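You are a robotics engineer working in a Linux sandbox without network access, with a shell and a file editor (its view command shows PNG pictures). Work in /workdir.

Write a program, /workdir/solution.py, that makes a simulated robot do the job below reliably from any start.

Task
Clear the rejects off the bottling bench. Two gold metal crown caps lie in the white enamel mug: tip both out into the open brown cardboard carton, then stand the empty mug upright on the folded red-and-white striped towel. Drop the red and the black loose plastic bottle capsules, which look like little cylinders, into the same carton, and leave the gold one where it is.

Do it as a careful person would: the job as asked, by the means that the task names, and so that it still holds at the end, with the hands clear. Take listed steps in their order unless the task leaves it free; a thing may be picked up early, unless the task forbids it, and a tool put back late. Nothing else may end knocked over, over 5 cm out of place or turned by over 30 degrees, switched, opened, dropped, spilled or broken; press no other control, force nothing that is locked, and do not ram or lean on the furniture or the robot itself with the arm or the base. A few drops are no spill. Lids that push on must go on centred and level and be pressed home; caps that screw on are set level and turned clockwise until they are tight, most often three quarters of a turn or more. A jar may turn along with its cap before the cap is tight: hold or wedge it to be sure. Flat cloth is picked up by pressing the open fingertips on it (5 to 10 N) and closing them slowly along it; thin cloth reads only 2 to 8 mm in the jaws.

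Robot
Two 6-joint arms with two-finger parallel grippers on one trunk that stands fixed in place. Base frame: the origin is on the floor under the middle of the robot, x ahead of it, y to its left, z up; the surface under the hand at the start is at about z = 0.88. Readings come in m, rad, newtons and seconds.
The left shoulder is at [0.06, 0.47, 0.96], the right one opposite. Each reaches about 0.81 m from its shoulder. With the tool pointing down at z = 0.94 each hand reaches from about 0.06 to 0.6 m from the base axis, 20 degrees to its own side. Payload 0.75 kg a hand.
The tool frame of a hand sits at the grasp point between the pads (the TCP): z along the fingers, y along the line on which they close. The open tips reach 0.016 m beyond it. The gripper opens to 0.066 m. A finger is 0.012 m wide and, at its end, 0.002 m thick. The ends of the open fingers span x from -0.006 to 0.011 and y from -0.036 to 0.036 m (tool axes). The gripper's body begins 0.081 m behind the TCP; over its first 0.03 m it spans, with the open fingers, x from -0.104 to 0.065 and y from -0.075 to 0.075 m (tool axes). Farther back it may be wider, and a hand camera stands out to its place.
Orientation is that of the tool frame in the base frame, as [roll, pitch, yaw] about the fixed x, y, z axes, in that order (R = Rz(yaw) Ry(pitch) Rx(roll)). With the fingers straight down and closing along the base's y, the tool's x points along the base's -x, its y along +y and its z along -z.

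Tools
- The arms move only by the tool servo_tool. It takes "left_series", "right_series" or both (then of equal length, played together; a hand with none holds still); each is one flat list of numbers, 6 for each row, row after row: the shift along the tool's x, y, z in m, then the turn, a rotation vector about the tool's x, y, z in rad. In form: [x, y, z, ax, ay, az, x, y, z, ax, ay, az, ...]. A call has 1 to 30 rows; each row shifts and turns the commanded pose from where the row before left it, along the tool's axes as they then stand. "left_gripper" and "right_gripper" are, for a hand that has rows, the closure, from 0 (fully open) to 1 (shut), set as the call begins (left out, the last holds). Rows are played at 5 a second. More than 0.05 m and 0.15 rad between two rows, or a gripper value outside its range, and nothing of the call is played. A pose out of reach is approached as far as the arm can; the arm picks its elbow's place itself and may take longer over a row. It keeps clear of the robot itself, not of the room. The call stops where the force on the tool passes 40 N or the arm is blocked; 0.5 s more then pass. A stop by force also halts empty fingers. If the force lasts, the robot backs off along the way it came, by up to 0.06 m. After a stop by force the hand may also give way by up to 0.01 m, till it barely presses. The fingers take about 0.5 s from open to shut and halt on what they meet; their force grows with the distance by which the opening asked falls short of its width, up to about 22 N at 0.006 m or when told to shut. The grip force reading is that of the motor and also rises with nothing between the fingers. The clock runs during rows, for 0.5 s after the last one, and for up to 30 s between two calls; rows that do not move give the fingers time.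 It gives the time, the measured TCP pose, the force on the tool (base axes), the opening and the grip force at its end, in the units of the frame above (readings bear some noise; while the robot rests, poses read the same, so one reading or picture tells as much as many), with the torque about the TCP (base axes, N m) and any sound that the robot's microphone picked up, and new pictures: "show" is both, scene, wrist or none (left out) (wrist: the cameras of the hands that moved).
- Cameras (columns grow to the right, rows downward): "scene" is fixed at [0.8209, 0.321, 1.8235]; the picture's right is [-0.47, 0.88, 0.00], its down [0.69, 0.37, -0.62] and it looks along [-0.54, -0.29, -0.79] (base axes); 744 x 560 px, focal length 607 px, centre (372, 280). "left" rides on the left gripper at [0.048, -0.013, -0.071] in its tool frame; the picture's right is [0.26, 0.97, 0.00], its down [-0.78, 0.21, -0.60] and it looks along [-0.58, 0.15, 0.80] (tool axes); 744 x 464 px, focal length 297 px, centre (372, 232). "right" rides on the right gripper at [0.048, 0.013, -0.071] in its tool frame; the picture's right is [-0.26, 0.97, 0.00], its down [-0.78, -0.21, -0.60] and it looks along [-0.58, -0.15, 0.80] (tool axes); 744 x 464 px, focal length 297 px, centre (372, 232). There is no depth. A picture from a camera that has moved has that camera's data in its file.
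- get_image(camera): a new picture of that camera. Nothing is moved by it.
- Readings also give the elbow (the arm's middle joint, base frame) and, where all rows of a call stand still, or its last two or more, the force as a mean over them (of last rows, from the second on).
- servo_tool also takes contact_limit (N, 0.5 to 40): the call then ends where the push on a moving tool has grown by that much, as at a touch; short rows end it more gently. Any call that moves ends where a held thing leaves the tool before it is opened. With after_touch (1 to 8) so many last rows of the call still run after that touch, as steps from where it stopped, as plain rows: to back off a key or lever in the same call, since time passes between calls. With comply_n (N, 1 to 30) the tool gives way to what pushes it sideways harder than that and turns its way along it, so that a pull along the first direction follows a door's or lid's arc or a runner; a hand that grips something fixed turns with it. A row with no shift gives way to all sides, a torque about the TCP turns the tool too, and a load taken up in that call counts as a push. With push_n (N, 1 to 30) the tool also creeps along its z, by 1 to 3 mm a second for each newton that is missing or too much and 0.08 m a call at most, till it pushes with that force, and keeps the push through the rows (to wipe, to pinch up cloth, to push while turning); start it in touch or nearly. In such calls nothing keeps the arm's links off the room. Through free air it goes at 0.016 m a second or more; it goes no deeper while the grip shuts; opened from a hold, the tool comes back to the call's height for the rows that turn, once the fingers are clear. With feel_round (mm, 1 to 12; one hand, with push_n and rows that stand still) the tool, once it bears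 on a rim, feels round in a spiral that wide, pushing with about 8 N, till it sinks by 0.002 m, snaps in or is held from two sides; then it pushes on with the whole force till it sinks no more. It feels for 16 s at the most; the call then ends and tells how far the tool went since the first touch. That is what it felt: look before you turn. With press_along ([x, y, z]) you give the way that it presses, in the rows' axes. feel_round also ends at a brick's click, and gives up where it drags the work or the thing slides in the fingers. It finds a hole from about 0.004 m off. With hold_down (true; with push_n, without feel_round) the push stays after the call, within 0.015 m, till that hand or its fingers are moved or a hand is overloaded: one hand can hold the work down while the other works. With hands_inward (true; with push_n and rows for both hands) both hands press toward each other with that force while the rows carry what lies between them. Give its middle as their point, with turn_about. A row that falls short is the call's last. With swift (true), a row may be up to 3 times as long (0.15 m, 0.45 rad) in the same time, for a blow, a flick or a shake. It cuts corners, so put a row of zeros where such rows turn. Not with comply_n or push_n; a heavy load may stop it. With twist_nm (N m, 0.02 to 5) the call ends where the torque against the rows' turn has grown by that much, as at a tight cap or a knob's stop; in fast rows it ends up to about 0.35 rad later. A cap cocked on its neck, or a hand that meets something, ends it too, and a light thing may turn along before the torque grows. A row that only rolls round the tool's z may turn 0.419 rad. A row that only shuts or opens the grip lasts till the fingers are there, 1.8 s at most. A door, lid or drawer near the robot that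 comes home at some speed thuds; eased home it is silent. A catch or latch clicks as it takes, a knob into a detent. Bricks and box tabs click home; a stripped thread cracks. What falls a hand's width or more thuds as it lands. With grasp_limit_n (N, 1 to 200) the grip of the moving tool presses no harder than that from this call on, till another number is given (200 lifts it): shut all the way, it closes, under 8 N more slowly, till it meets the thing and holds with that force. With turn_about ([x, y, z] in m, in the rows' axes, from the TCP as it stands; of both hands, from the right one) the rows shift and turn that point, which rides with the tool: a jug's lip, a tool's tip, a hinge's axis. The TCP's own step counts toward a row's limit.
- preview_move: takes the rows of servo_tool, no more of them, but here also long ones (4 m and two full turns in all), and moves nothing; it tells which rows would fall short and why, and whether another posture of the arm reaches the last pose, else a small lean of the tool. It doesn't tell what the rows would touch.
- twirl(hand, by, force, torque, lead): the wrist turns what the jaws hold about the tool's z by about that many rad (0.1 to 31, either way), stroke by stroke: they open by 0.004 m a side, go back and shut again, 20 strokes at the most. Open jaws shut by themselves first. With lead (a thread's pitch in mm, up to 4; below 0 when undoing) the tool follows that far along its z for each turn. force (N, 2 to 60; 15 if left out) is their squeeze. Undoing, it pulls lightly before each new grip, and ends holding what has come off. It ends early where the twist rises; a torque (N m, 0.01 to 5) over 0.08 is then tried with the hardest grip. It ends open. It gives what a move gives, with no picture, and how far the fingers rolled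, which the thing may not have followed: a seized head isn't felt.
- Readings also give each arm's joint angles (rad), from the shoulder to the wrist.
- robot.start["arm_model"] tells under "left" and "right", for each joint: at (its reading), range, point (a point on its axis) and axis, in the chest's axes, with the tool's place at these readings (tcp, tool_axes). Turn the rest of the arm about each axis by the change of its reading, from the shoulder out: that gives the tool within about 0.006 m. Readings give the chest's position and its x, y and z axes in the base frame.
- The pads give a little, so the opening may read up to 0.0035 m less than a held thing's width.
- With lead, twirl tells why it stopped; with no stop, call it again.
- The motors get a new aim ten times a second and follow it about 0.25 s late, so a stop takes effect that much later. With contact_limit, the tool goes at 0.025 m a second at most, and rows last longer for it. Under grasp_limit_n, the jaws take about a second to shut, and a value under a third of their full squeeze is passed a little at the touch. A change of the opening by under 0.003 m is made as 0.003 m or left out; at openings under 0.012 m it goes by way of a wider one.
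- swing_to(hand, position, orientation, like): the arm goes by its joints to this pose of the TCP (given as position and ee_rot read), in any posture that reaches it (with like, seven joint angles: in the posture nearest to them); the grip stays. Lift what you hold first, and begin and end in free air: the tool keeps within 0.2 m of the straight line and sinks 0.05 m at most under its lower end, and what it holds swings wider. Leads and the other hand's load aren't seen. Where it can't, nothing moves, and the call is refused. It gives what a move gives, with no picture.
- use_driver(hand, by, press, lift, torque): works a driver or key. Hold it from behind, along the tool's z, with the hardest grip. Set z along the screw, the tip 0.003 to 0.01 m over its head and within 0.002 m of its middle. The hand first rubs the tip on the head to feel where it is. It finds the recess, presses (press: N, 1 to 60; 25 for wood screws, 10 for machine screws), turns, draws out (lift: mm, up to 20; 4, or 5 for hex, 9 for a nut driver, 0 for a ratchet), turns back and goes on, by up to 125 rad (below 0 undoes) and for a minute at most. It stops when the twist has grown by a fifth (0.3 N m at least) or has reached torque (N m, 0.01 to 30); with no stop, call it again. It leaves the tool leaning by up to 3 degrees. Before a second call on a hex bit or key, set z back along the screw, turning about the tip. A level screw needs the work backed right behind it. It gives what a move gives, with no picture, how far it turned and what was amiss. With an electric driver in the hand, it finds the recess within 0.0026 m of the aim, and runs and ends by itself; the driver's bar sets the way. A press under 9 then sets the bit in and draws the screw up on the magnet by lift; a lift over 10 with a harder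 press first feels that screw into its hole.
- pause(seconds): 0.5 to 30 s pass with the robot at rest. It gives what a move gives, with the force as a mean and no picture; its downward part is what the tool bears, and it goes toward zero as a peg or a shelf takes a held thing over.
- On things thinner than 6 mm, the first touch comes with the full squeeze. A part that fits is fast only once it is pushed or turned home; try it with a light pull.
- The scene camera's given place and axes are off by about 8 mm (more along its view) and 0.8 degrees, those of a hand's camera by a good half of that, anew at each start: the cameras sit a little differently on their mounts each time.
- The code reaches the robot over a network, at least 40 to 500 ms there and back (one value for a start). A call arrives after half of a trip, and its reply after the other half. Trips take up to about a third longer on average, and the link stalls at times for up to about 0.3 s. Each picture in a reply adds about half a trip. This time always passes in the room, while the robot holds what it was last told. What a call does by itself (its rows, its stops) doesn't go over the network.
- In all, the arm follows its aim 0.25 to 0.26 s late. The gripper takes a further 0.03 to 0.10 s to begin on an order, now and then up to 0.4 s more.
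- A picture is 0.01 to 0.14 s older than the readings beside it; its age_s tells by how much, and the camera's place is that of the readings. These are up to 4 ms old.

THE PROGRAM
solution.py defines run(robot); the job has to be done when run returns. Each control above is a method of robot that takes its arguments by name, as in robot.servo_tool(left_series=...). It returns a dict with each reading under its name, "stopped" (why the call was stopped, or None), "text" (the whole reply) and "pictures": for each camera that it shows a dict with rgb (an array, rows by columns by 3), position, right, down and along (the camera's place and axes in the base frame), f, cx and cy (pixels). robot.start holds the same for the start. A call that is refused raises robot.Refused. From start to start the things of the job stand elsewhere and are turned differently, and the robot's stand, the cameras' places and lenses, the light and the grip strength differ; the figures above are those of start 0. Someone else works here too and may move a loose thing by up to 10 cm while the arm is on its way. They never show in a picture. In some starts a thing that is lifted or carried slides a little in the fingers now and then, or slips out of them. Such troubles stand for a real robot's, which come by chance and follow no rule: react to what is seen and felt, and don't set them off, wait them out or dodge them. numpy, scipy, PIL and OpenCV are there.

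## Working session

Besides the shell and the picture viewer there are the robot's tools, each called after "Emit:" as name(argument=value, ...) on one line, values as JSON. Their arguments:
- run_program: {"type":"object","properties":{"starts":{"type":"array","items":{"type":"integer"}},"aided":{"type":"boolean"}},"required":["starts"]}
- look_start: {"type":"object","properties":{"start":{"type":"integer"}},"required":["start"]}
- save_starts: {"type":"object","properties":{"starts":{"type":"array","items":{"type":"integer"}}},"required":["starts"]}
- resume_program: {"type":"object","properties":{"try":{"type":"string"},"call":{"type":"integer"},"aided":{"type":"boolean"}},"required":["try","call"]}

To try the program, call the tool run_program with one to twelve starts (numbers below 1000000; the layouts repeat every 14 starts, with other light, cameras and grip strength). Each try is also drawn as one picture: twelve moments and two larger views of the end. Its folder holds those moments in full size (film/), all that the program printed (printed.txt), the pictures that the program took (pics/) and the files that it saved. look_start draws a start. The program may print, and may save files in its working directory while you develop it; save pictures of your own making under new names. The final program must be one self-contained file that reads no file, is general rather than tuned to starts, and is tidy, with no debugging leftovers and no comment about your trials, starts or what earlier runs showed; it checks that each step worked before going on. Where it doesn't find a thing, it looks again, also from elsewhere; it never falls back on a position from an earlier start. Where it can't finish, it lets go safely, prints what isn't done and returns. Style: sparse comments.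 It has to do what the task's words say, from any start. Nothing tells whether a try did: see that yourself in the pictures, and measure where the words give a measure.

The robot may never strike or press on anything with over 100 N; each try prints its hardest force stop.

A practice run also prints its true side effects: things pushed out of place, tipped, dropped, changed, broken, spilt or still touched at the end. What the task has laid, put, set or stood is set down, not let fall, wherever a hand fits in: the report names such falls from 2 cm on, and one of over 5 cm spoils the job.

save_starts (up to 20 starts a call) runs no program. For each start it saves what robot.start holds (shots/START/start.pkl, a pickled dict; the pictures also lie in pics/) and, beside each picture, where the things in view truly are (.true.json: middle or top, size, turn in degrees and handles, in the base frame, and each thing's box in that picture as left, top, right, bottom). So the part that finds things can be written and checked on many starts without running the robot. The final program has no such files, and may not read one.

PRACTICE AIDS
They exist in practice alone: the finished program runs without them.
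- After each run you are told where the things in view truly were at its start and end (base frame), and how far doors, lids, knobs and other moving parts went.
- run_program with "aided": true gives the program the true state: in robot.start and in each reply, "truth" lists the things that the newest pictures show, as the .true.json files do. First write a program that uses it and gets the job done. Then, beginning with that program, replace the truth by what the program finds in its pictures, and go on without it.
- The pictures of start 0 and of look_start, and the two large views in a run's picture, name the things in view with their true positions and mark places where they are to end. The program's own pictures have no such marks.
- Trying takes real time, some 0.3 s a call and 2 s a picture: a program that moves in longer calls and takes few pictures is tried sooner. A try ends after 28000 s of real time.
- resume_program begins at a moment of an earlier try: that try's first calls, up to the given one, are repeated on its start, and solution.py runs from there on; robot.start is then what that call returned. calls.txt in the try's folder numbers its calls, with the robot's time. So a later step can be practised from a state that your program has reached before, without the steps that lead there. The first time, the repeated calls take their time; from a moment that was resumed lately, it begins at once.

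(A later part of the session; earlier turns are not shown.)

```bash
cd /workdir; ls; ls dev; wc -l dev/p*.py; cat dev/build.sh; cat dev/p2_wfit.py
```

```text
__pycache__
dev
lay.py
pics
runs
shots
solution.py
start0
audit.py
base0.py
build.sh
chk.py
data.py
dbg.py
e1.py
e2.py
ed.py
f1.py
f2.py
f3.py
f4.py
jumps.py
lib.py
margins.py
p1_head.py
p2_vis.py
p2_wfit.py
p3_kin.py
p4_arm.py
p5_room.py
p6_job.py
runs.py
show.py
sv.py
t_b2.py
t_bot.py
t_bs.py
t_c1.py
t_c2.py
t_c3.py
t_c4.py
t_cap.py
t_cap2.py
t_cap3.py
t_cb.py
t_close.py
t_col.py
t_cs.py
t_d.py
t_fing.py
t_h.py
t_h2.py
t_h3.py
t_lay.py
t_m.py
t_mv.py
t_ov.py
t_plan.py
t_plan2.py
t_plate.py
t_plate2.py
t_plate3.py
t_plate4.py
t_scene.py
t_sv.py
t_sv2.py
t_sv3.py
t_sv4.py
t_tip.py
t_tr.py
t_tw.py
t_tw2.py
  102 dev/p1_head.py
  347 dev/p2_vis.py
  186 dev/p2_wfit.py
   97 dev/p3_kin.py
   90 dev/p4_arm.py
  167 dev/p5_room.py
  398 dev/p6_job.py
 1387 total
#!/bin/bash
cd /workdir
if [ "$1" = final ]; then cat dev/p[0-9]_*.py | grep -v 'print("~' > solution.py; else cat dev/p[0-9]_*.py dev/dbg.py $2 > solution.py; fi
python3 -m py_compile solution.py; wc -l solution.py
def fit_edges(view, shape, guess, spread, reaches, search):
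    """Adjusts the parameters of a convex shape till its silhouette lies on what search finds
    along the normals. Returns them with the share of the visible silhouette that fits."""
    params, share = np.array(guess, float), 0.0
    for reach in reaches:
        corners = view.project(shape(params))
        if (corners == -1e4).any():
            return params, 0.0
        first = cv2.convexHull(np.float32(corners), returnPoints=False).ravel()
        second = np.roll(first, -1)
        sides = corners[second] - corners[first]
        ends = np.append(0, np.cumsum(norm(sides, axis=1)))
        position = np.interp((np.arange(120) + 0.5) * ends[-1] / 120, ends, np.arange(len(ends)))
        side, blend = position.astype(int), position[:, None] % 1

        def silhouette(values):
            points = shape(values)
            return view.project(points[first[side]] * (1 - blend) + points[second[side]] * blend)

        pixels = silhouette(params)
        normals = sides[side][:, ::-1] * [1, -1] / norm(sides[side], axis=1)[:, None]
        normals *= np.sign(((pixels - pixels.mean(0)) * normals).sum(1))[:, None]
        steps = np.arange(-np.ceil(reach), np.ceil(reach) + 0.1, 0.5)
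        probes = pixels[:, None] + normals[:, None] * steps[:, None]
        response = search(probes, normals[:, None]) * (view.sample(view.free, probes) > 0.99)
        best = (response * (1 - 0.4 * (steps / steps[-1]) ** 2)).argmax(1)
        visible = view.sample(view.free, pixels) > 0.99
        weight = ramp(response[np.arange(len(best)), best], 0.2, 1.0) * visible
        edges, start = probes[np.arange(len(best)), best], params

        def misses(values):
            return ((silhouette(values) - edges) * normals).sum(1)

        soft = max(reach / 4, 1.0)
        params = start + spread * least_squares(
            lambda x: np.append(weight * misses(start + x * spread) / soft, 0.5 * ((start - guess) / spread + x)),
            np.zeros(len(guess)), loss="cauchy").x
        share = float((weight * (np.abs(misses(params)) < max(reach / 2, 1.5))).sum() / max(visible.sum(), 60))
    return params, share


def rising_edge(view, image, width, height):
    return lambda probes, normals: (view.sample(image, probes + normals * width)
                                    - view.sample(image, probes - normals * width)) / height


def true_scene_camera(view):
    """The scene camera's place and axes, corrected by the outline of the robot's own base plate."""
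    corners = np.array(np.meshgrid(*PLATE)).reshape(3, -1).T - view.origin

    def moved(values):
        return view.origin + values[:3] + Rotation.from_rotvec(values[3:]).apply(corners)

    grey = ndimage.gaussian_filter(view.blue - view.red, 1)
    level = max(np.median(grey[view.cover(view.origin + corners) & (view.free > 0)]), 0.05)
    plate = ramp(grey, 0.25 * level, 0.8 * level) * ramp(view.light, -2.4, -1.8)
    print("~plate", level)
    search = rising_edge(view, np.float32(1 - plate), 2.5, 0.7)
    values, share = fit_edges(view, moved, np.zeros(6), np.repeat([0.007, rad(0.7)], 3), (26, 14, 7, 4), search)
    if share < 0.35:
        values = np.zeros(6)
    back = Rotation.from_rotvec(-values[3:])
    return view.origin - back.apply(values[:3]), back.apply(view.axes)


def fit_ring(view, pose, guess, spread):
    """Fits the dark rim of the mug, placed by pose(values): (middle, rotation, share that fits)."""
    scale = view.f / view.depth(pose(guess)[0])
    shade = cv2.GaussianBlur(view.colour[..., 0], (0, 0), max(0.0008 * scale, 0.5))
    ring = circle(0, MUG_RADIUS, count=64)

    def shape(values):
        middle, rotation = pose(values)
        return middle + rotation.apply(ring)

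    def search(probes, normals):
        inner, on, outer = (view.sample(shade, probes + normals * 0.003 * scale * k) for k in (-1, 0, 1))
        return np.minimum(inner - on, 2 * (outer - on) + 0.2) / 0.5

    reaches = np.array([0.01, 0.006, 0.004, 0.003]) * scale
    values, share = fit_edges(view, shape, guess, np.array(spread), reaches, search)
    return *pose(values), share


def fit_rim(view, middle):
    """The middle of the standing mug's rim, measured closely, and the share of the rim that fits."""
    middle, _, share = fit_ring(view, lambda values: (values[:3], Rotation.from_rotvec([*values[3:], 0])),
                                np.pad(middle, (0, 2)), (0.01, 0.01, 0.01, 0.02, 0.02))
    return middle, share


def measure_mug(view, xy, reach):
    """The middle of the rim of a mug that stands near this place; None if there is none."""
    rim, score = find_mug(view, around(xy, reach))
    if score < 0.4:
        return None
    rim, share = fit_rim(view, rim)
    print("~mug", rim, round(score, 2), round(share, 2), view.origin)
    return rim if share > 0.55 else None


def track_mug(view, rim, reach):
    if reach > 0.02:
        return measure_mug(view, rim, reach)
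    rim, share = fit_rim(view, rim)
    print("~mug", rim, round(share, 2), view.origin)
    return rim if share > 0.45 else None


def fit_pinched_rim(view, middle, axis):
    """The held mug's rim in the tool frame: (middle, axis, share that fits). Between the pads
    it can slide and swivel; once it hangs from the very fingertips, it can also sag."""
    def pose(values):
        x, z, swivel, sag = values
        rotation = Rotation.from_rotvec([sag * ramp(z, -0.002, 0.004), swivel, 0])
        return [x, 0, z] + rotation.apply([0, RIM_IN_HAND[1], 0]), rotation

    starts = product(((middle[2], 0), (-0.004, 0), (0.009, -0.25)), np.arctan2(-axis[0], -axis[2]) + [0, -0.3, 0.3])
    fits = [fit_ring(view, pose, np.array([middle[0], z, swivel, sag]), (0.003, 0.004, 0.08, 0.08))
            for (z, sag), swivel in starts]
    middle, rotation, share = fits[np.argmax([fit[2] for fit in fits] - 0.05 * (np.arange(len(fits)) > 0))]
    return middle, rotation.apply(-UP), share


def fit_capsule(view, capsule):
    """The capsule, measured closely; its score is the share of the silhouette that fits."""
    scale, lying = view.f / view.depth(capsule.middle), capsule.axis[2] < 0.5
    points = capsule_points(0, capsule.axis)

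    def shape(values):
        return values[:3] + Rotation.from_rotvec(values[3:]).apply(points)

    search = rising_edge(view, np.exp(view.light), max(0.0008 * scale, 1.2), 0.15)
    spread = np.array([0.01, 0.01, 0.01, 0.07, 0.07, 0.3 if lying else 0.01])
    values, share = fit_edges(view, shape, np.pad(capsule.middle, (0, 3)), spread,
                              np.array([0.008, 0.005, 0.003, 0.002]) * scale, search)
    return Capsule(values[:3], turn(values[5]) @ capsule.axis, share)


def measure_capsules(view, colour, xy, reach):
    """The capsules of this colour near this place whose size shows them to rest on the bench."""
    area = np.clip(around(xy, reach), np.repeat(LEFT_AREA[::2], 2), np.repeat(LEFT_AREA[1::2], 2))
    for rough in find_capsules(view, colour, area):
        if rough.score > 0.45:
            capsule = fit_capsule(view, rough)
            print("~" + colour, rough.middle, rough.axis, round(rough.score, 2), capsule.middle, round(capsule.score, 2))
            if capsule.score > 0.75 and abs(capsule.middle[2] - rough.middle[2]) < 0.028:
                yield capsule


def track_capsule(view, colour, middle, axis, reach):
    """The middle of a capsule that is expected close before the camera; None if it isn't there."""
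    ray, score = slide_capsule(view, capsule_signs(view, colour)[1], middle, axis, reach)
    capsule = Capsule(view.origin + ray * view.depth(middle), axis, score)
    for _ in range(2):
        capsule = fit_capsule(view, capsule)
    print("~track", middle, capsule.middle, round(score, 2), round(capsule.score, 2))
    return capsule.middle if score > 0.35 and capsule.score > 0.55 else None


def finger_points(opening, side):
    return (FINGER + [0, opening / 2, 0]) * [1, side, 1]


def mount_error(view, position, axes, opening):
    """How far a hand camera sits from its given place, from where it sees the fingertips."""
    dark = np.float32(ramp(view.colour[..., 0], -0.6, -1.3))
    fingers = [position + finger_points(opening, side) @ axes.T for side in (-1, 1)]
    tips, error = np.array([finger[0] for finger in fingers]), np.zeros(3)
    for reach in (50, 15, 6):
        seen, fits = [], []
        for finger, pixel in zip(fingers, view.project(tips - error)):
            u, v = np.round(pixel).astype(int)
            if not 30 + reach < min(u, v, dark.shape[1] - u, dark.shape[0] - v):
                return None
            model = np.float32(view.cover(finger - error)[v - 25:v + 26, u - 25:u + 26])
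            window = dark[v - 25 - reach:v + 26 + reach, u - 25 - reach:u + 26 + reach]
            _, fit, _, corner = cv2.minMaxLoc(cv2.matchTemplate(window, model, cv2.TM_CCOEFF_NORMED))
            seen.append(pixel + corner - reach)
            fits.append(fit)
        result = least_squares(lambda e: (view.project(tips - e) - seen).ravel(), error, x_scale=0.001)
        error = result.x
    good = min(fits) > 0.8 and np.abs(result.fun).max() < 3 and norm(error) < 0.025
    return axes.T @ error if good else None
```

```bash
cd /workdir; cat dev/p1_head.py dev/p2_vis.py
```

```text
"""Clear the rejects off the bottling bench.

The right hand tips the mug out over the carton and stands it on the towel; the left hand
drops the red and the black capsule into the carton. Things are found roughly with the
scene camera and then measured against the fingers with the hand cameras.
"""
from collections import namedtuple
from contextlib import suppress
from itertools import chain, product

import cv2
import numpy as np
from scipy import ndimage
from scipy.optimize import least_squares
from scipy.spatial.transform import Rotation

BENCH, BENCH_EDGE = 0.88, 0.2
MUG_RADIUS, MUG_HEIGHT = 0.0425, 0.079
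CARTON_HALF, CARTON_TOP = np.array([0.12, 0.085]), BENCH + 0.11
TOWEL_HALF, TOWEL_TOP = 0.079, BENCH + 0.017
CAPSULE_RADIUS, CAPSULE_HEIGHT = 0.0175, 0.05
CAP_RADIUS = 0.016
# Outlines of the bottles as (height, radius).
BOTTLES = (
    np.array([[0, 0.0375], [0.185, 0.0375], [0.23, 0.016], [0.30, 0.015]]),
    np.array([[0, 0.031], [0.125, 0.031], [0.185, 0.015], [0.23, 0.013]]),
)
# The robot's base plate (x, y and z limits) and the corners of a shut finger (tool frame).
PLATE = ((-0.240, 0.176), (-0.601, 0.601), (0.834,))
FINGER = np.array([[8, 0.5, 16], [-2, 0.5, 16], [4, 2, 16], [25, 2, -50], [-16.5, 3, -50], [22, 30, -50],
                   [-20, 25, -50], [25, 2, -85], [-25, 2, -85], [22, 45, -85], [-25, 45, -85]]) / 1000
FULL_OPENING, SHUT = 0.066, 0.0012
# Where the middles of the mug's rim and of a capsule are held, in the tool frame.
RIM_IN_HAND, CAPSULE_IN_HAND = np.array([0.003, -0.04, -0.016]), np.array([0.003, 0, 0.006])
RIM_OPENING = 0.046
# A full mug that has slid farther than this in the fingers is set down and gripped anew.
MOST_SLIDE = 0.012
# How far beyond the mug's lip the caps land.
THROW = 0.045
# Parts of the bench (x and y limits) that each hand works on, that both reach, and where bottles matter.
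LEFT_AREA, RIGHT_AREA = (0.22, 0.68, -0.2, 0.66), (0.22, 0.68, -0.72, 0.2)
CARTON_AREA, BOTTLE_AREA = (0.24, 0.66, -0.3, 0.4), (0.3, 0.76, -0.45, 0.75)
UP = np.array([0.0, 0.0, 1.0])
rad = np.radians
norm = np.linalg.norm

Box = namedtuple("Box", "xy yaw score")
Bottle = namedtuple("Bottle", "xy outline")
Capsule = namedtuple("Capsule", "middle axis score")
Mug = namedtuple("Mug", "rim axis handle")
Post = namedtuple("Post", "xy radius top")


def at(xy, z):
    xy = np.asarray(xy, float)[..., :2]
    return np.concatenate([xy, np.broadcast_to(z, xy.shape[:-1])[..., None]], -1)


def heading(angle):
    return np.stack([np.cos(angle), np.sin(angle), np.zeros_like(angle)], -1)


def wrap(angle):
    return (angle + np.pi) % (2 * np.pi) - np.pi


def turn(angle):
    c, s = np.cos(angle), np.sin(angle)
    return np.array([[c, -s, 0], [s, c, 0], [0, 0, 1.0]])


def depth_inside(box, half, xy):
    """How far inside a box's outline these places lie; negative outside it."""
    beyond = np.abs((xy[..., :2] - box.xy) @ turn(box.yaw)[:2, :2]) - half
    return -norm(np.maximum(beyond, 0), axis=-1) - np.minimum(beyond.max(-1), 0)


def around(xy, reach):
    return xy[0] - reach, xy[0] + reach, xy[1] - reach, xy[1] + reach


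def grid(area, step):
    xs, ys = np.arange(area[0], area[1], step), np.arange(area[2], area[3], step)
    return np.stack(np.meshgrid(xs, ys, indexing="ij"), -1)


def peaks(score, size, count):
    top = np.argwhere(score == ndimage.maximum_filter(score, size))
    return [tuple(i) for i in top[np.argsort(-score[tuple(top.T)])[:count]]]


def ramp(value, low, high):
    return np.clip((value - low) / (high - low), 0, 1)


def circle(middle, radius, axis=UP, count=32):
    u = np.cross(axis, [0.6, 0.0, 0.8] if abs(axis[2]) > 0.95 else UP)
    u /= norm(u)
    t = np.arange(count)[:, None] * 2 * np.pi / count
    return middle + radius * (np.cos(t) * u + np.sin(t) * np.cross(axis, u))


class View:
    """A picture with its camera; colours are logarithms relative to the bench top's."""

    def __init__(self, picture, bench_colour=None):
        self.origin = np.array(picture["position"], float)
        self.axes = np.array([picture[k] for k in ("right", "down", "along")], float)
        self.f, self.middle = picture["f"], np.array([picture["cx"], picture["cy"]]) - 0.5
        rgb = cv2.GaussianBlur(np.asarray(picture["rgb"], np.float32), (0, 0), 0.7)
        self.close = self.origin[2] < BENCH + 0.5
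        self.free = np.ones(rgb.shape[:2], np.float32)
        if bench_colour is None:
            top = at(grid((0.25, 0.7, -0.7, 0.7), 0.01), BENCH)
            seen = self.pick(rgb, top)[self.pick(self.free, top) > 0.99]
            bench_colour = np.median(seen[seen[:, 1] >= 0.7 * np.percentile(seen[:, 1], 85)], axis=0)
        self.bench_colour = bench_colour
        self.colour = np.log((rgb / bench_colour + 0.06) / 1.06).astype(np.float32)
        r, g, b = cv2.split(self.colour)
        self.light, self.red, self.blue = g, r - g, b - g

    def project(self, points):
        q = (points - self.origin) @ self.axes.T
        return np.where(q[..., 2:] > 0.005, q[..., :2] / np.maximum(q[..., 2:], 0.005) * self.f + self.middle, -1e4)

    def ray(self, pixel):
        return np.append((np.asarray(pixel) - self.middle) / self.f, 1) @ self.axes

    def depth(self, point):
        return (point - self.origin) @ self.axes[2]

    @staticmethod
    def sample(image, pixels):
        flat = pixels.reshape(-1, 2).astype(np.float32)
        rows = np.pad(flat, ((0, -len(flat) % 1024), (0, 0))).reshape(-1, 1024, 2)
        values = cv2.remap(image, rows, None, cv2.INTER_LINEAR, borderMode=cv2.BORDER_CONSTANT)
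        return values.reshape(-1, *image.shape[2:])[:len(flat)].reshape(pixels.shape[:-1] + image.shape[2:])

    def pick(self, image, points):
        return self.sample(image, self.project(points))

    def cover(self, points):
        mask = np.zeros(self.free.shape, np.uint8)
        pixels = self.project(points[self.depth(points) > 0.005])
        if len(pixels) > 2:
            cv2.fillConvexPoly(mask, cv2.convexHull(np.round(pixels).astype(np.int32)), 1)
        return mask > 0

    def hide(self, points):
        self.free[self.cover(points)] = 0

    def hide_balls(self, middles, radii):
        for pixel, depth, radius in zip(self.project(middles), self.depth(middles), radii):
            if depth > 0.2:
                cv2.circle(self.free, (int(pixel[0]), int(pixel[1])), int(1.1 * self.f * radius / depth) + 1, 0, -1)

    def mean(self, image, points, unseen=0.0):
        """Mean over the last axis of points, of what is in sight; with the share in sight."""
        pixels = self.project(points)
        weight = self.sample(self.free, pixels)
        total = (self.sample(image, pixels) * weight).sum(-1)
        share = weight.mean(-1)
        return (total / weight.shape[-1] + unseen * 0.02) / (share + 0.02), share


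def enamel(view):
    return np.float32(ramp(view.blue, 0.0, 0.1) * ramp(view.light, -1.0, -0.7) * ramp(view.red, 0.14, 0.04))


def find_mug(view, area):
    """The dark ring of the rim around a white inside: (middle of the rim, score)."""
    step, pad = 0.002, 28
    places = grid(np.add(area, np.array([-1, 1, -1, 1]) * pad * step), step)
    spokes = heading(np.arange(40) * np.pi / 20)[:, :2]
    white = enamel(view)
    contrast, inset = ((0.04, 0.5), 0.009) if view.close else ((0.02, 0.12), 0.004)
    best = None, 0.0

    def moved(image, offset):
        i, j = np.round(offset / step).astype(int) + pad
        return image[i:i + image.shape[0] - 2 * pad, j:j + image.shape[1] - 2 * pad]

    for rise in (-0.016, -0.008, 0, 0.008, 0.016) if view.close else (0,):
        plane = at(places, (BENCH + TOWEL_TOP) / 2 + MUG_HEIGHT + rise)
        free, shade, pale = (view.pick(image, plane) for image in (view.free, view.colour, white))
        darkest, lightest = ndimage.minimum_filter(shade[..., 0], 3), ndimage.maximum_filter(shade[..., 0], 2)
        ring = inside = seen = 0
        for spoke in spokes:
            rim, weight = moved(darkest, spoke * MUG_RADIUS), moved(free, spoke * MUG_RADIUS)
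            inner, outer = (ramp(moved(lightest, spoke * (MUG_RADIUS + d)) - rim, *contrast) for d in (-0.005, 0.006))
            ring = ring + weight * inner * (0.4 + 0.6 * outer)
            inside = inside + weight * moved(pale, spoke * (MUG_RADIUS - inset))
            seen = seen + weight
        score = ring * inside / np.maximum(seen, 0.6 * len(spokes)) ** 2
        index = np.unravel_index(score.argmax(), score.shape)
        if score[index] > best[1]:
            best = moved(plane, np.zeros(2))[index], float(score[index])
    return best


def mug_points(rim, radius=MUG_RADIUS + 0.002):
    return np.concatenate([circle(rim - depth * UP, radius) for depth in (0, MUG_HEIGHT)])


def find_handle(view, rim):
    """The direction in which white enamel sticks out of the mug, or might do so unseen."""
    spokes = heading(rad(np.arange(0, 360, 5)))
    wall = np.median(view.pick(view.blue, circle(rim, MUG_RADIUS - 0.006)))
    white = np.float32(enamel(view) * ramp(view.blue, 0.4 * wall, 0.8 * wall) * ~view.cover(mug_points(rim)))
    score = view.mean(white, rim - 0.008 * UP + spokes[:, None] * np.linspace(0.05, 0.07, 6)[:, None], 0.3)[0]
    score -= 0.4 * (np.roll(score, 5) + np.roll(score, -5))
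    return spokes[ndimage.uniform_filter1d(score, 3, mode="wrap").argmax()]


def gold_share(view, rim):
    """How much of the mug's mouth, seen from above, shows gold."""
    mouth = view.cover(circle(rim, MUG_RADIUS - 0.004)) & (view.free > 0)
    white = np.percentile(view.blue[mouth], 75)
    return float(((view.blue < white - 0.25) & (view.light > -1.3))[mouth].mean())


def box_points(box, half, top):
    corners = box.xy + (np.array([[1, 1], [1, -1], [-1, -1], [-1, 1]]) * half) @ turn(box.yaw)[:2, :2].T
    return np.concatenate([at(corners, BENCH), at(corners, top)])


def box_edges(xy, yaw, half, count):
    """Points along the four sides of a rectangle, and their outward normals."""
    t = np.linspace(-0.92, 0.92, count)
    one = np.ones(count)
    local = np.concatenate([np.c_[one, t], np.c_[-one, t], np.c_[t, one], np.c_[t, -one]]) * half
    normal = np.repeat([[1, 0], [-1, 0], [0, 1], [0, -1]], count, axis=0)
    spin = turn(yaw)[:2, :2]
    return xy + local @ spin.T, normal @ spin.T


def carton_score(view, xy, yaw):
    """How well the rim, the foot and the colour of a carton at these places fit the picture."""
    offset, normal = box_edges(np.zeros(2), yaw, CARTON_HALF - 0.001, 16)
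    points = xy[..., None, :] + offset

    def step(z, a, b):
        first, second = (view.pick(view.colour, at(points + normal * d, z)) for d in (a, b))
        return first - second

    facing = ((view.origin[:2] - points) * normal).sum(-1) > 0.1
    inner, outer = step(CARTON_TOP, 0, -0.005), step(CARTON_TOP, 0, 0.005)
    line = ramp(np.minimum(inner[..., 1], np.where(facing, outer[..., 1], 1)), 0, 0.2)
    border = ramp(norm(inner - outer, axis=-1), 0.04, 0.35)
    rim = np.where(facing, 0.7 * line + 0.3 * border, 0.4 * line + 0.6 * border)
    foot = ramp(step(BENCH, 0.005, -0.005)[..., 2], 0.03, 0.35)
    weights = [view.pick(view.free, at(points, CARTON_TOP)), 0.6 * facing * view.pick(view.free, at(points, BENCH))]
    edges = ((rim * weights[0] + foot * weights[1]).sum(-1) + 2) / ((weights[0] + weights[1]).sum(-1) + 10)
    inside = np.concatenate([offset * 0.92, offset[::2] * 0.6])
    brown = ramp(view.blue, 0.0, -0.08) * ramp(view.light, -1.8, -1.4) * ramp(view.red, 0.7, 0.5)
    return edges * ramp(view.mean(brown, at(xy[..., None, :] + inside, CARTON_TOP), 0.3)[0], 0.1, 0.75)


def find_carton(view, area):
    middle = np.array([area[0] + area[1], area[2] + area[3]]) / 2
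    reach = np.hypot(area[1] - area[0], area[3] - area[2]) / 2 + 0.13
    local = grid(around((0, 0), reach), 0.003)
    brown = ramp(view.blue, 0.0, -0.08) * ramp(view.light, -1.8, -1.4)
    a, b = np.round(CARTON_HALF / 0.003).astype(int)
    guesses = []
    for yaw in rad(np.arange(0, 180, 3)):
        places = middle + local @ turn(yaw)[:2, :2].T
        pixels = view.project(at(places, CARTON_TOP))
        colour, free = view.sample(view.colour, pixels), view.sample(view.free, pixels)
        score = 0
        for axis, (across, along) in enumerate(((a, b), (b, a))):
            edge = ramp(norm(np.diff(colour, axis=axis, prepend=0), axis=-1), 0.03, 0.25) * free + 0.35 * (1 - free)
            edge = ndimage.uniform_filter1d(ndimage.maximum_filter1d(edge, 2, axis), 2 * along, 1 - axis)
            score = score + np.roll(edge, across, axis) + np.roll(edge, -across, axis)
        filled = ndimage.uniform_filter(view.sample(brown, pixels) * free + 0.5 * (1 - free), (2 * a, 2 * b))
        inside = (places > area[::2]).all(-1) & (places < area[1::2]).all(-1)
        score = score * ramp(filled, 0.1, 0.6) * inside
        guesses += [(score[i], places[i], yaw) for i in peaks(score, 7, 2)]
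    guesses.sort(key=lambda guess: -guess[0])
    best = Box(middle, 0.0, 0.0)
    for _, xy, yaw in guesses[:8]:
        for spread, span in ((0.003, 1.5), (0.001, 0.5)):
            places = xy + grid(around((0, 0), 2 * spread + 1e-6), spread).reshape(-1, 2)
            yaws = yaw + rad([-span, 0, span])
            scores = np.array([carton_score(view, places, y) for y in yaws])
            i, j = np.unravel_index(scores.argmax(), scores.shape)
            xy, yaw = places[j], yaws[i]
        if scores[i, j] > best.score:
            best = Box(xy, yaw, float(scores[i, j]))
    return best


def find_caps(view, carton):
    """The places of the gold discs on the carton's floor."""
    floor = at(grid(around(carton.xy, 0.17), 0.002), BENCH + 0.006)
    spokes, score = heading(np.arange(24) * np.pi / 12), 0
    for radius in CAP_RADIUS + np.array([-0.001, 0.001]):
        inner, rim, outer, beyond = (view.pick(view.blue, floor[..., None, :] + spokes * (radius + d))
                                     for d in (-0.003, -0.001, 0.003, 0.006))
        step = np.maximum(np.abs(inner - outer), np.abs(rim - outer)) - np.abs(outer - beyond)
        score = np.maximum(score, ramp(step, 0.02, 0.12).mean(-1))
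    score *= (depth_inside(carton, CARTON_HALF, floor) > -0.025) * (view.pick(view.free, floor) > 0.99)
    score = ndimage.gaussian_filter(score, 0.7)
    print("~caps", [round(float(score[index]), 2) for index in peaks(score, 21, 4)])
    return [floor[index] for index in peaks(score, 21, 2) if score[index] > 0.7]


def towel_signs(view, places):
    """+1 where the view shows striped cloth at these places, -1 where it shows bare bench."""
    plane = at(places, TOWEL_TOP)
    free, light = view.pick(view.free, plane) > 0.99, view.pick(view.light, plane)
    red = (view.pick(view.red, plane) > 0.45) & (view.pick(view.blue, plane) > 0.0) & (light > -2) & free
    red = ndimage.binary_opening(red, np.ones((2, 2)))
    disc = cv2.getStructuringElement(cv2.MORPH_ELLIPSE, (13, 13))
    cloth = cv2.morphologyEx(red.astype(np.uint8), cv2.MORPH_CLOSE, disc) > 0
    white = (view.pick(view.blue, plane) > 0.1) & (light > -0.3)
    bare = ~cloth & ~white & (light > -0.8) & (view.pick(view.red, plane) < 0.2)
    return (cloth.astype(np.float32) - ndimage.binary_erosion(bare, iterations=5 if view.close else 1)) * free


def find_towel(view, area):
    """The square that best holds the stripes; its score is the share of it that was seen."""
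    middle = np.array([area[0] + area[1], area[2] + area[3]]) / 2
    reach = np.hypot(area[1] - area[0], area[3] - area[2]) / 2 + 0.12
    local = grid(around((0, 0), reach), 0.002)
    signs = towel_signs(view, middle + local)
    best = Box(middle, 0.0, 0.0)
    for yaw in rad(np.arange(0, 90, 3)):
        offsets = local @ turn(yaw)[:2, :2].T
        turned = view.sample(signs, (offsets[..., ::-1] + reach) / 0.002)
        places = middle + offsets
        inside = (places > area[::2]).all(-1) & (places < area[1::2]).all(-1)
        score = ndimage.uniform_filter(turned, round(TOWEL_HALF / 0.001)) * inside
        if score.max() > best.score:
            best = Box(places[score > score.max() - 0.004].mean(0), yaw, float(score.max()))
    return best


def capsule_signs(view, colour):
    """Where the picture has the colour of the capsule's lit top, and of any part of it."""
    if colour == "gold":
        return [np.float32(ramp(view.blue, -0.2, -0.35) * ramp(view.red, 0.25, 0.15))] * 2
    if colour == "red":
        top, side = ramp(view.red, 0.14, 0.28), ramp(view.red, 0.5, 0.65)
    else:
        top = ramp(view.light, -0.1, -0.3) * ramp(view.red, 0.14, 0.05)
        side = ramp(view.light, -1.0, -1.5) * ramp(view.red, 0.6, 0.45)
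    top = top * ramp(view.blue, 0.0, 0.1)
    return np.float32(top), np.float32(np.maximum(top, side))


def resting(xy, axis):
    """The middle of a capsule that stands or lies here."""
    return at(xy, BENCH + (CAPSULE_HEIGHT / 2 if axis[2] else CAPSULE_RADIUS))


def capsule_points(middle, axis, grow=0.0, count=24):
    ends = [middle + axis * side * (CAPSULE_HEIGHT / 2 + grow) for side in (-1, 1)]
    return np.concatenate([circle(end, CAPSULE_RADIUS + grow, axis, count) for end in ends])


def slide_capsule(view, signs, middle, axis, reach):
    """Slides the capsule's silhouette across the picture: (ray to the best place, score)."""
    body, wide = (view.cover(capsule_points(middle, axis, grow)) for grow in (0, 0.008))
    if not body.any():
        return view.ray(view.project(middle)), 0.0
    margin = int(reach * view.f / view.depth(middle)) + 1
    rows, columns = ndimage.find_objects(wide.astype(np.uint8))[0]
    window = slice(rows.start, rows.stop + 2 * margin), slice(columns.start, columns.stop + 2 * margin)
    free, sign = (np.pad(image, margin)[window] for image in (view.free, signs))
    shares = []
    for mask in (body, wide & ~body):
        kernel = np.float32(mask[rows, columns] / max(mask.sum(), 1))
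        seen = cv2.matchTemplate(free, kernel, cv2.TM_CCORR)
        shares.append(cv2.matchTemplate(sign * free, kernel, cv2.TM_CCORR) / np.maximum(seen, 0.7))
    _, score, _, corner = cv2.minMaxLoc(shares[0] - shares[1])
    return view.ray(view.project(middle) + corner - margin), score


def find_capsules(view, colour, area):
    """Patches of this colour that are the shape of a capsule, standing or lying, best first."""
    top, signs = capsule_signs(view, colour)
    places = at(grid(area, 0.004), BENCH + 0.02)
    core = view.mean(signs, places[..., None, :] + circle(0, 0.009, view.axes[2], 8))[0]
    halo = view.mean(signs, places[..., None, :] + circle(0, 0.042, view.axes[2], 16), 0.5)[0]
    rough = ndimage.uniform_filter(core - halo, 3)
    found = []
    for index in (index for index in peaks(rough, 11, 5) if rough[index] > 0.15):
        options = []
        for axis in [UP, *heading(rad(np.arange(0, 180, 15)))]:
            middle = resting(places[index], axis)
            ray, score = slide_capsule(view, signs, middle, axis, 0.02)
            options.append(Capsule(view.origin + ray * (middle[2] - view.origin[2]) / ray[2], axis, score + 0.06 * axis[2]))
        best = max(options, key=lambda capsule: capsule.score)
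        if not view.close:
            body = view.cover(capsule_points(best.middle, best.axis)) & (view.free > 0)
            lit = top[body].sum() / max(body.sum(), 1)
            bare = np.float32((view.light > -0.3) & (np.abs(view.red) < 0.12))
            on_bench = view.mean(bare, circle(best.middle, 0.045, view.axes[2]), 1)[0]
            best = best._replace(score=best.score * ramp(lit, 0.02, 0.15) * ramp(on_bench, 0.3, 0.55))
        if all(norm(best.middle - other.middle) > 0.02 for other in found):
            found.append(best)
    return sorted(found, key=lambda capsule: -capsule.score)[:3]


def bottle_points(bottle, grow=0.0):
    return np.concatenate([circle(at(bottle.xy, BENCH + h), r + grow, count=12) for h, r in bottle.outline])


def bottle_scores(view, glass, places, outline):
    """Long, dark, brownish bodies with an edge on both sides and a foot on the bare bench."""
    body, radius = outline[1]
    heights = np.linspace(0, body, 10)[:, None] * UP
    core, seen = view.mean(glass, places[..., None, :] + heights)
    likely, score = (core > 0.55) & (seen > 0.3), np.zeros(core.shape)
    if not likely.any():
        return score
    feet = places[likely][:, None, :]
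    facing = np.arctan2(view.origin[1] - feet[..., 1], view.origin[0] - feet[..., 0])
    arc = np.linspace(-1.2, 1.2, 10)
    parts = []
    for angle, lift in ((arc, 0), (np.pi / 2, heights), (-np.pi / 2, heights), (np.pi + arc, body * UP)):
        inner, outer = (feet + lift + heading(facing + angle) * (radius + d) for d in (-0.006, 0.005))
        seen = view.pick(view.free, outer)
        edge = ramp(view.pick(view.light, outer) - view.pick(view.light, inner), 0.04, 0.25)
        if angle is arc:
            edge *= ramp(view.pick(view.light, outer), -0.6, -0.35)
        parts.append((edge * seen + 0.45 * (1 - seen)).mean(-1))
    foot, left, right, shoulder = parts
    score[likely] = core[likely] * np.sqrt(foot) * (left + right + np.minimum(left, right) + shoulder) / 4
    return score * np.sqrt(radius / BOTTLES[1][0, 1])


def find_bottles(view):
    """The bottles, which are then hidden in the view."""
    glass = np.float32(ramp(view.light, -0.08, -0.4) * ramp(view.blue, 0.2, 0.05))
    places, bottles = at(grid(BOTTLE_AREA, 0.004), BENCH), []
    while len(bottles) < 7:
        scores = np.array([bottle_scores(view, glass, places, outline) for outline in BOTTLES])
        for bottle in bottles:
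            scores *= norm(places[..., :2] - bottle.xy, axis=-1) > 0.06
        kind, i, j = np.unravel_index(scores.argmax(), scores.shape)
        if scores[kind, i, j] < 0.4:
            break
        bottles.append(Bottle(places[i, j, :2], BOTTLES[kind]))
        view.hide(bottle_points(bottles[-1], -0.003))
    return bottles
```

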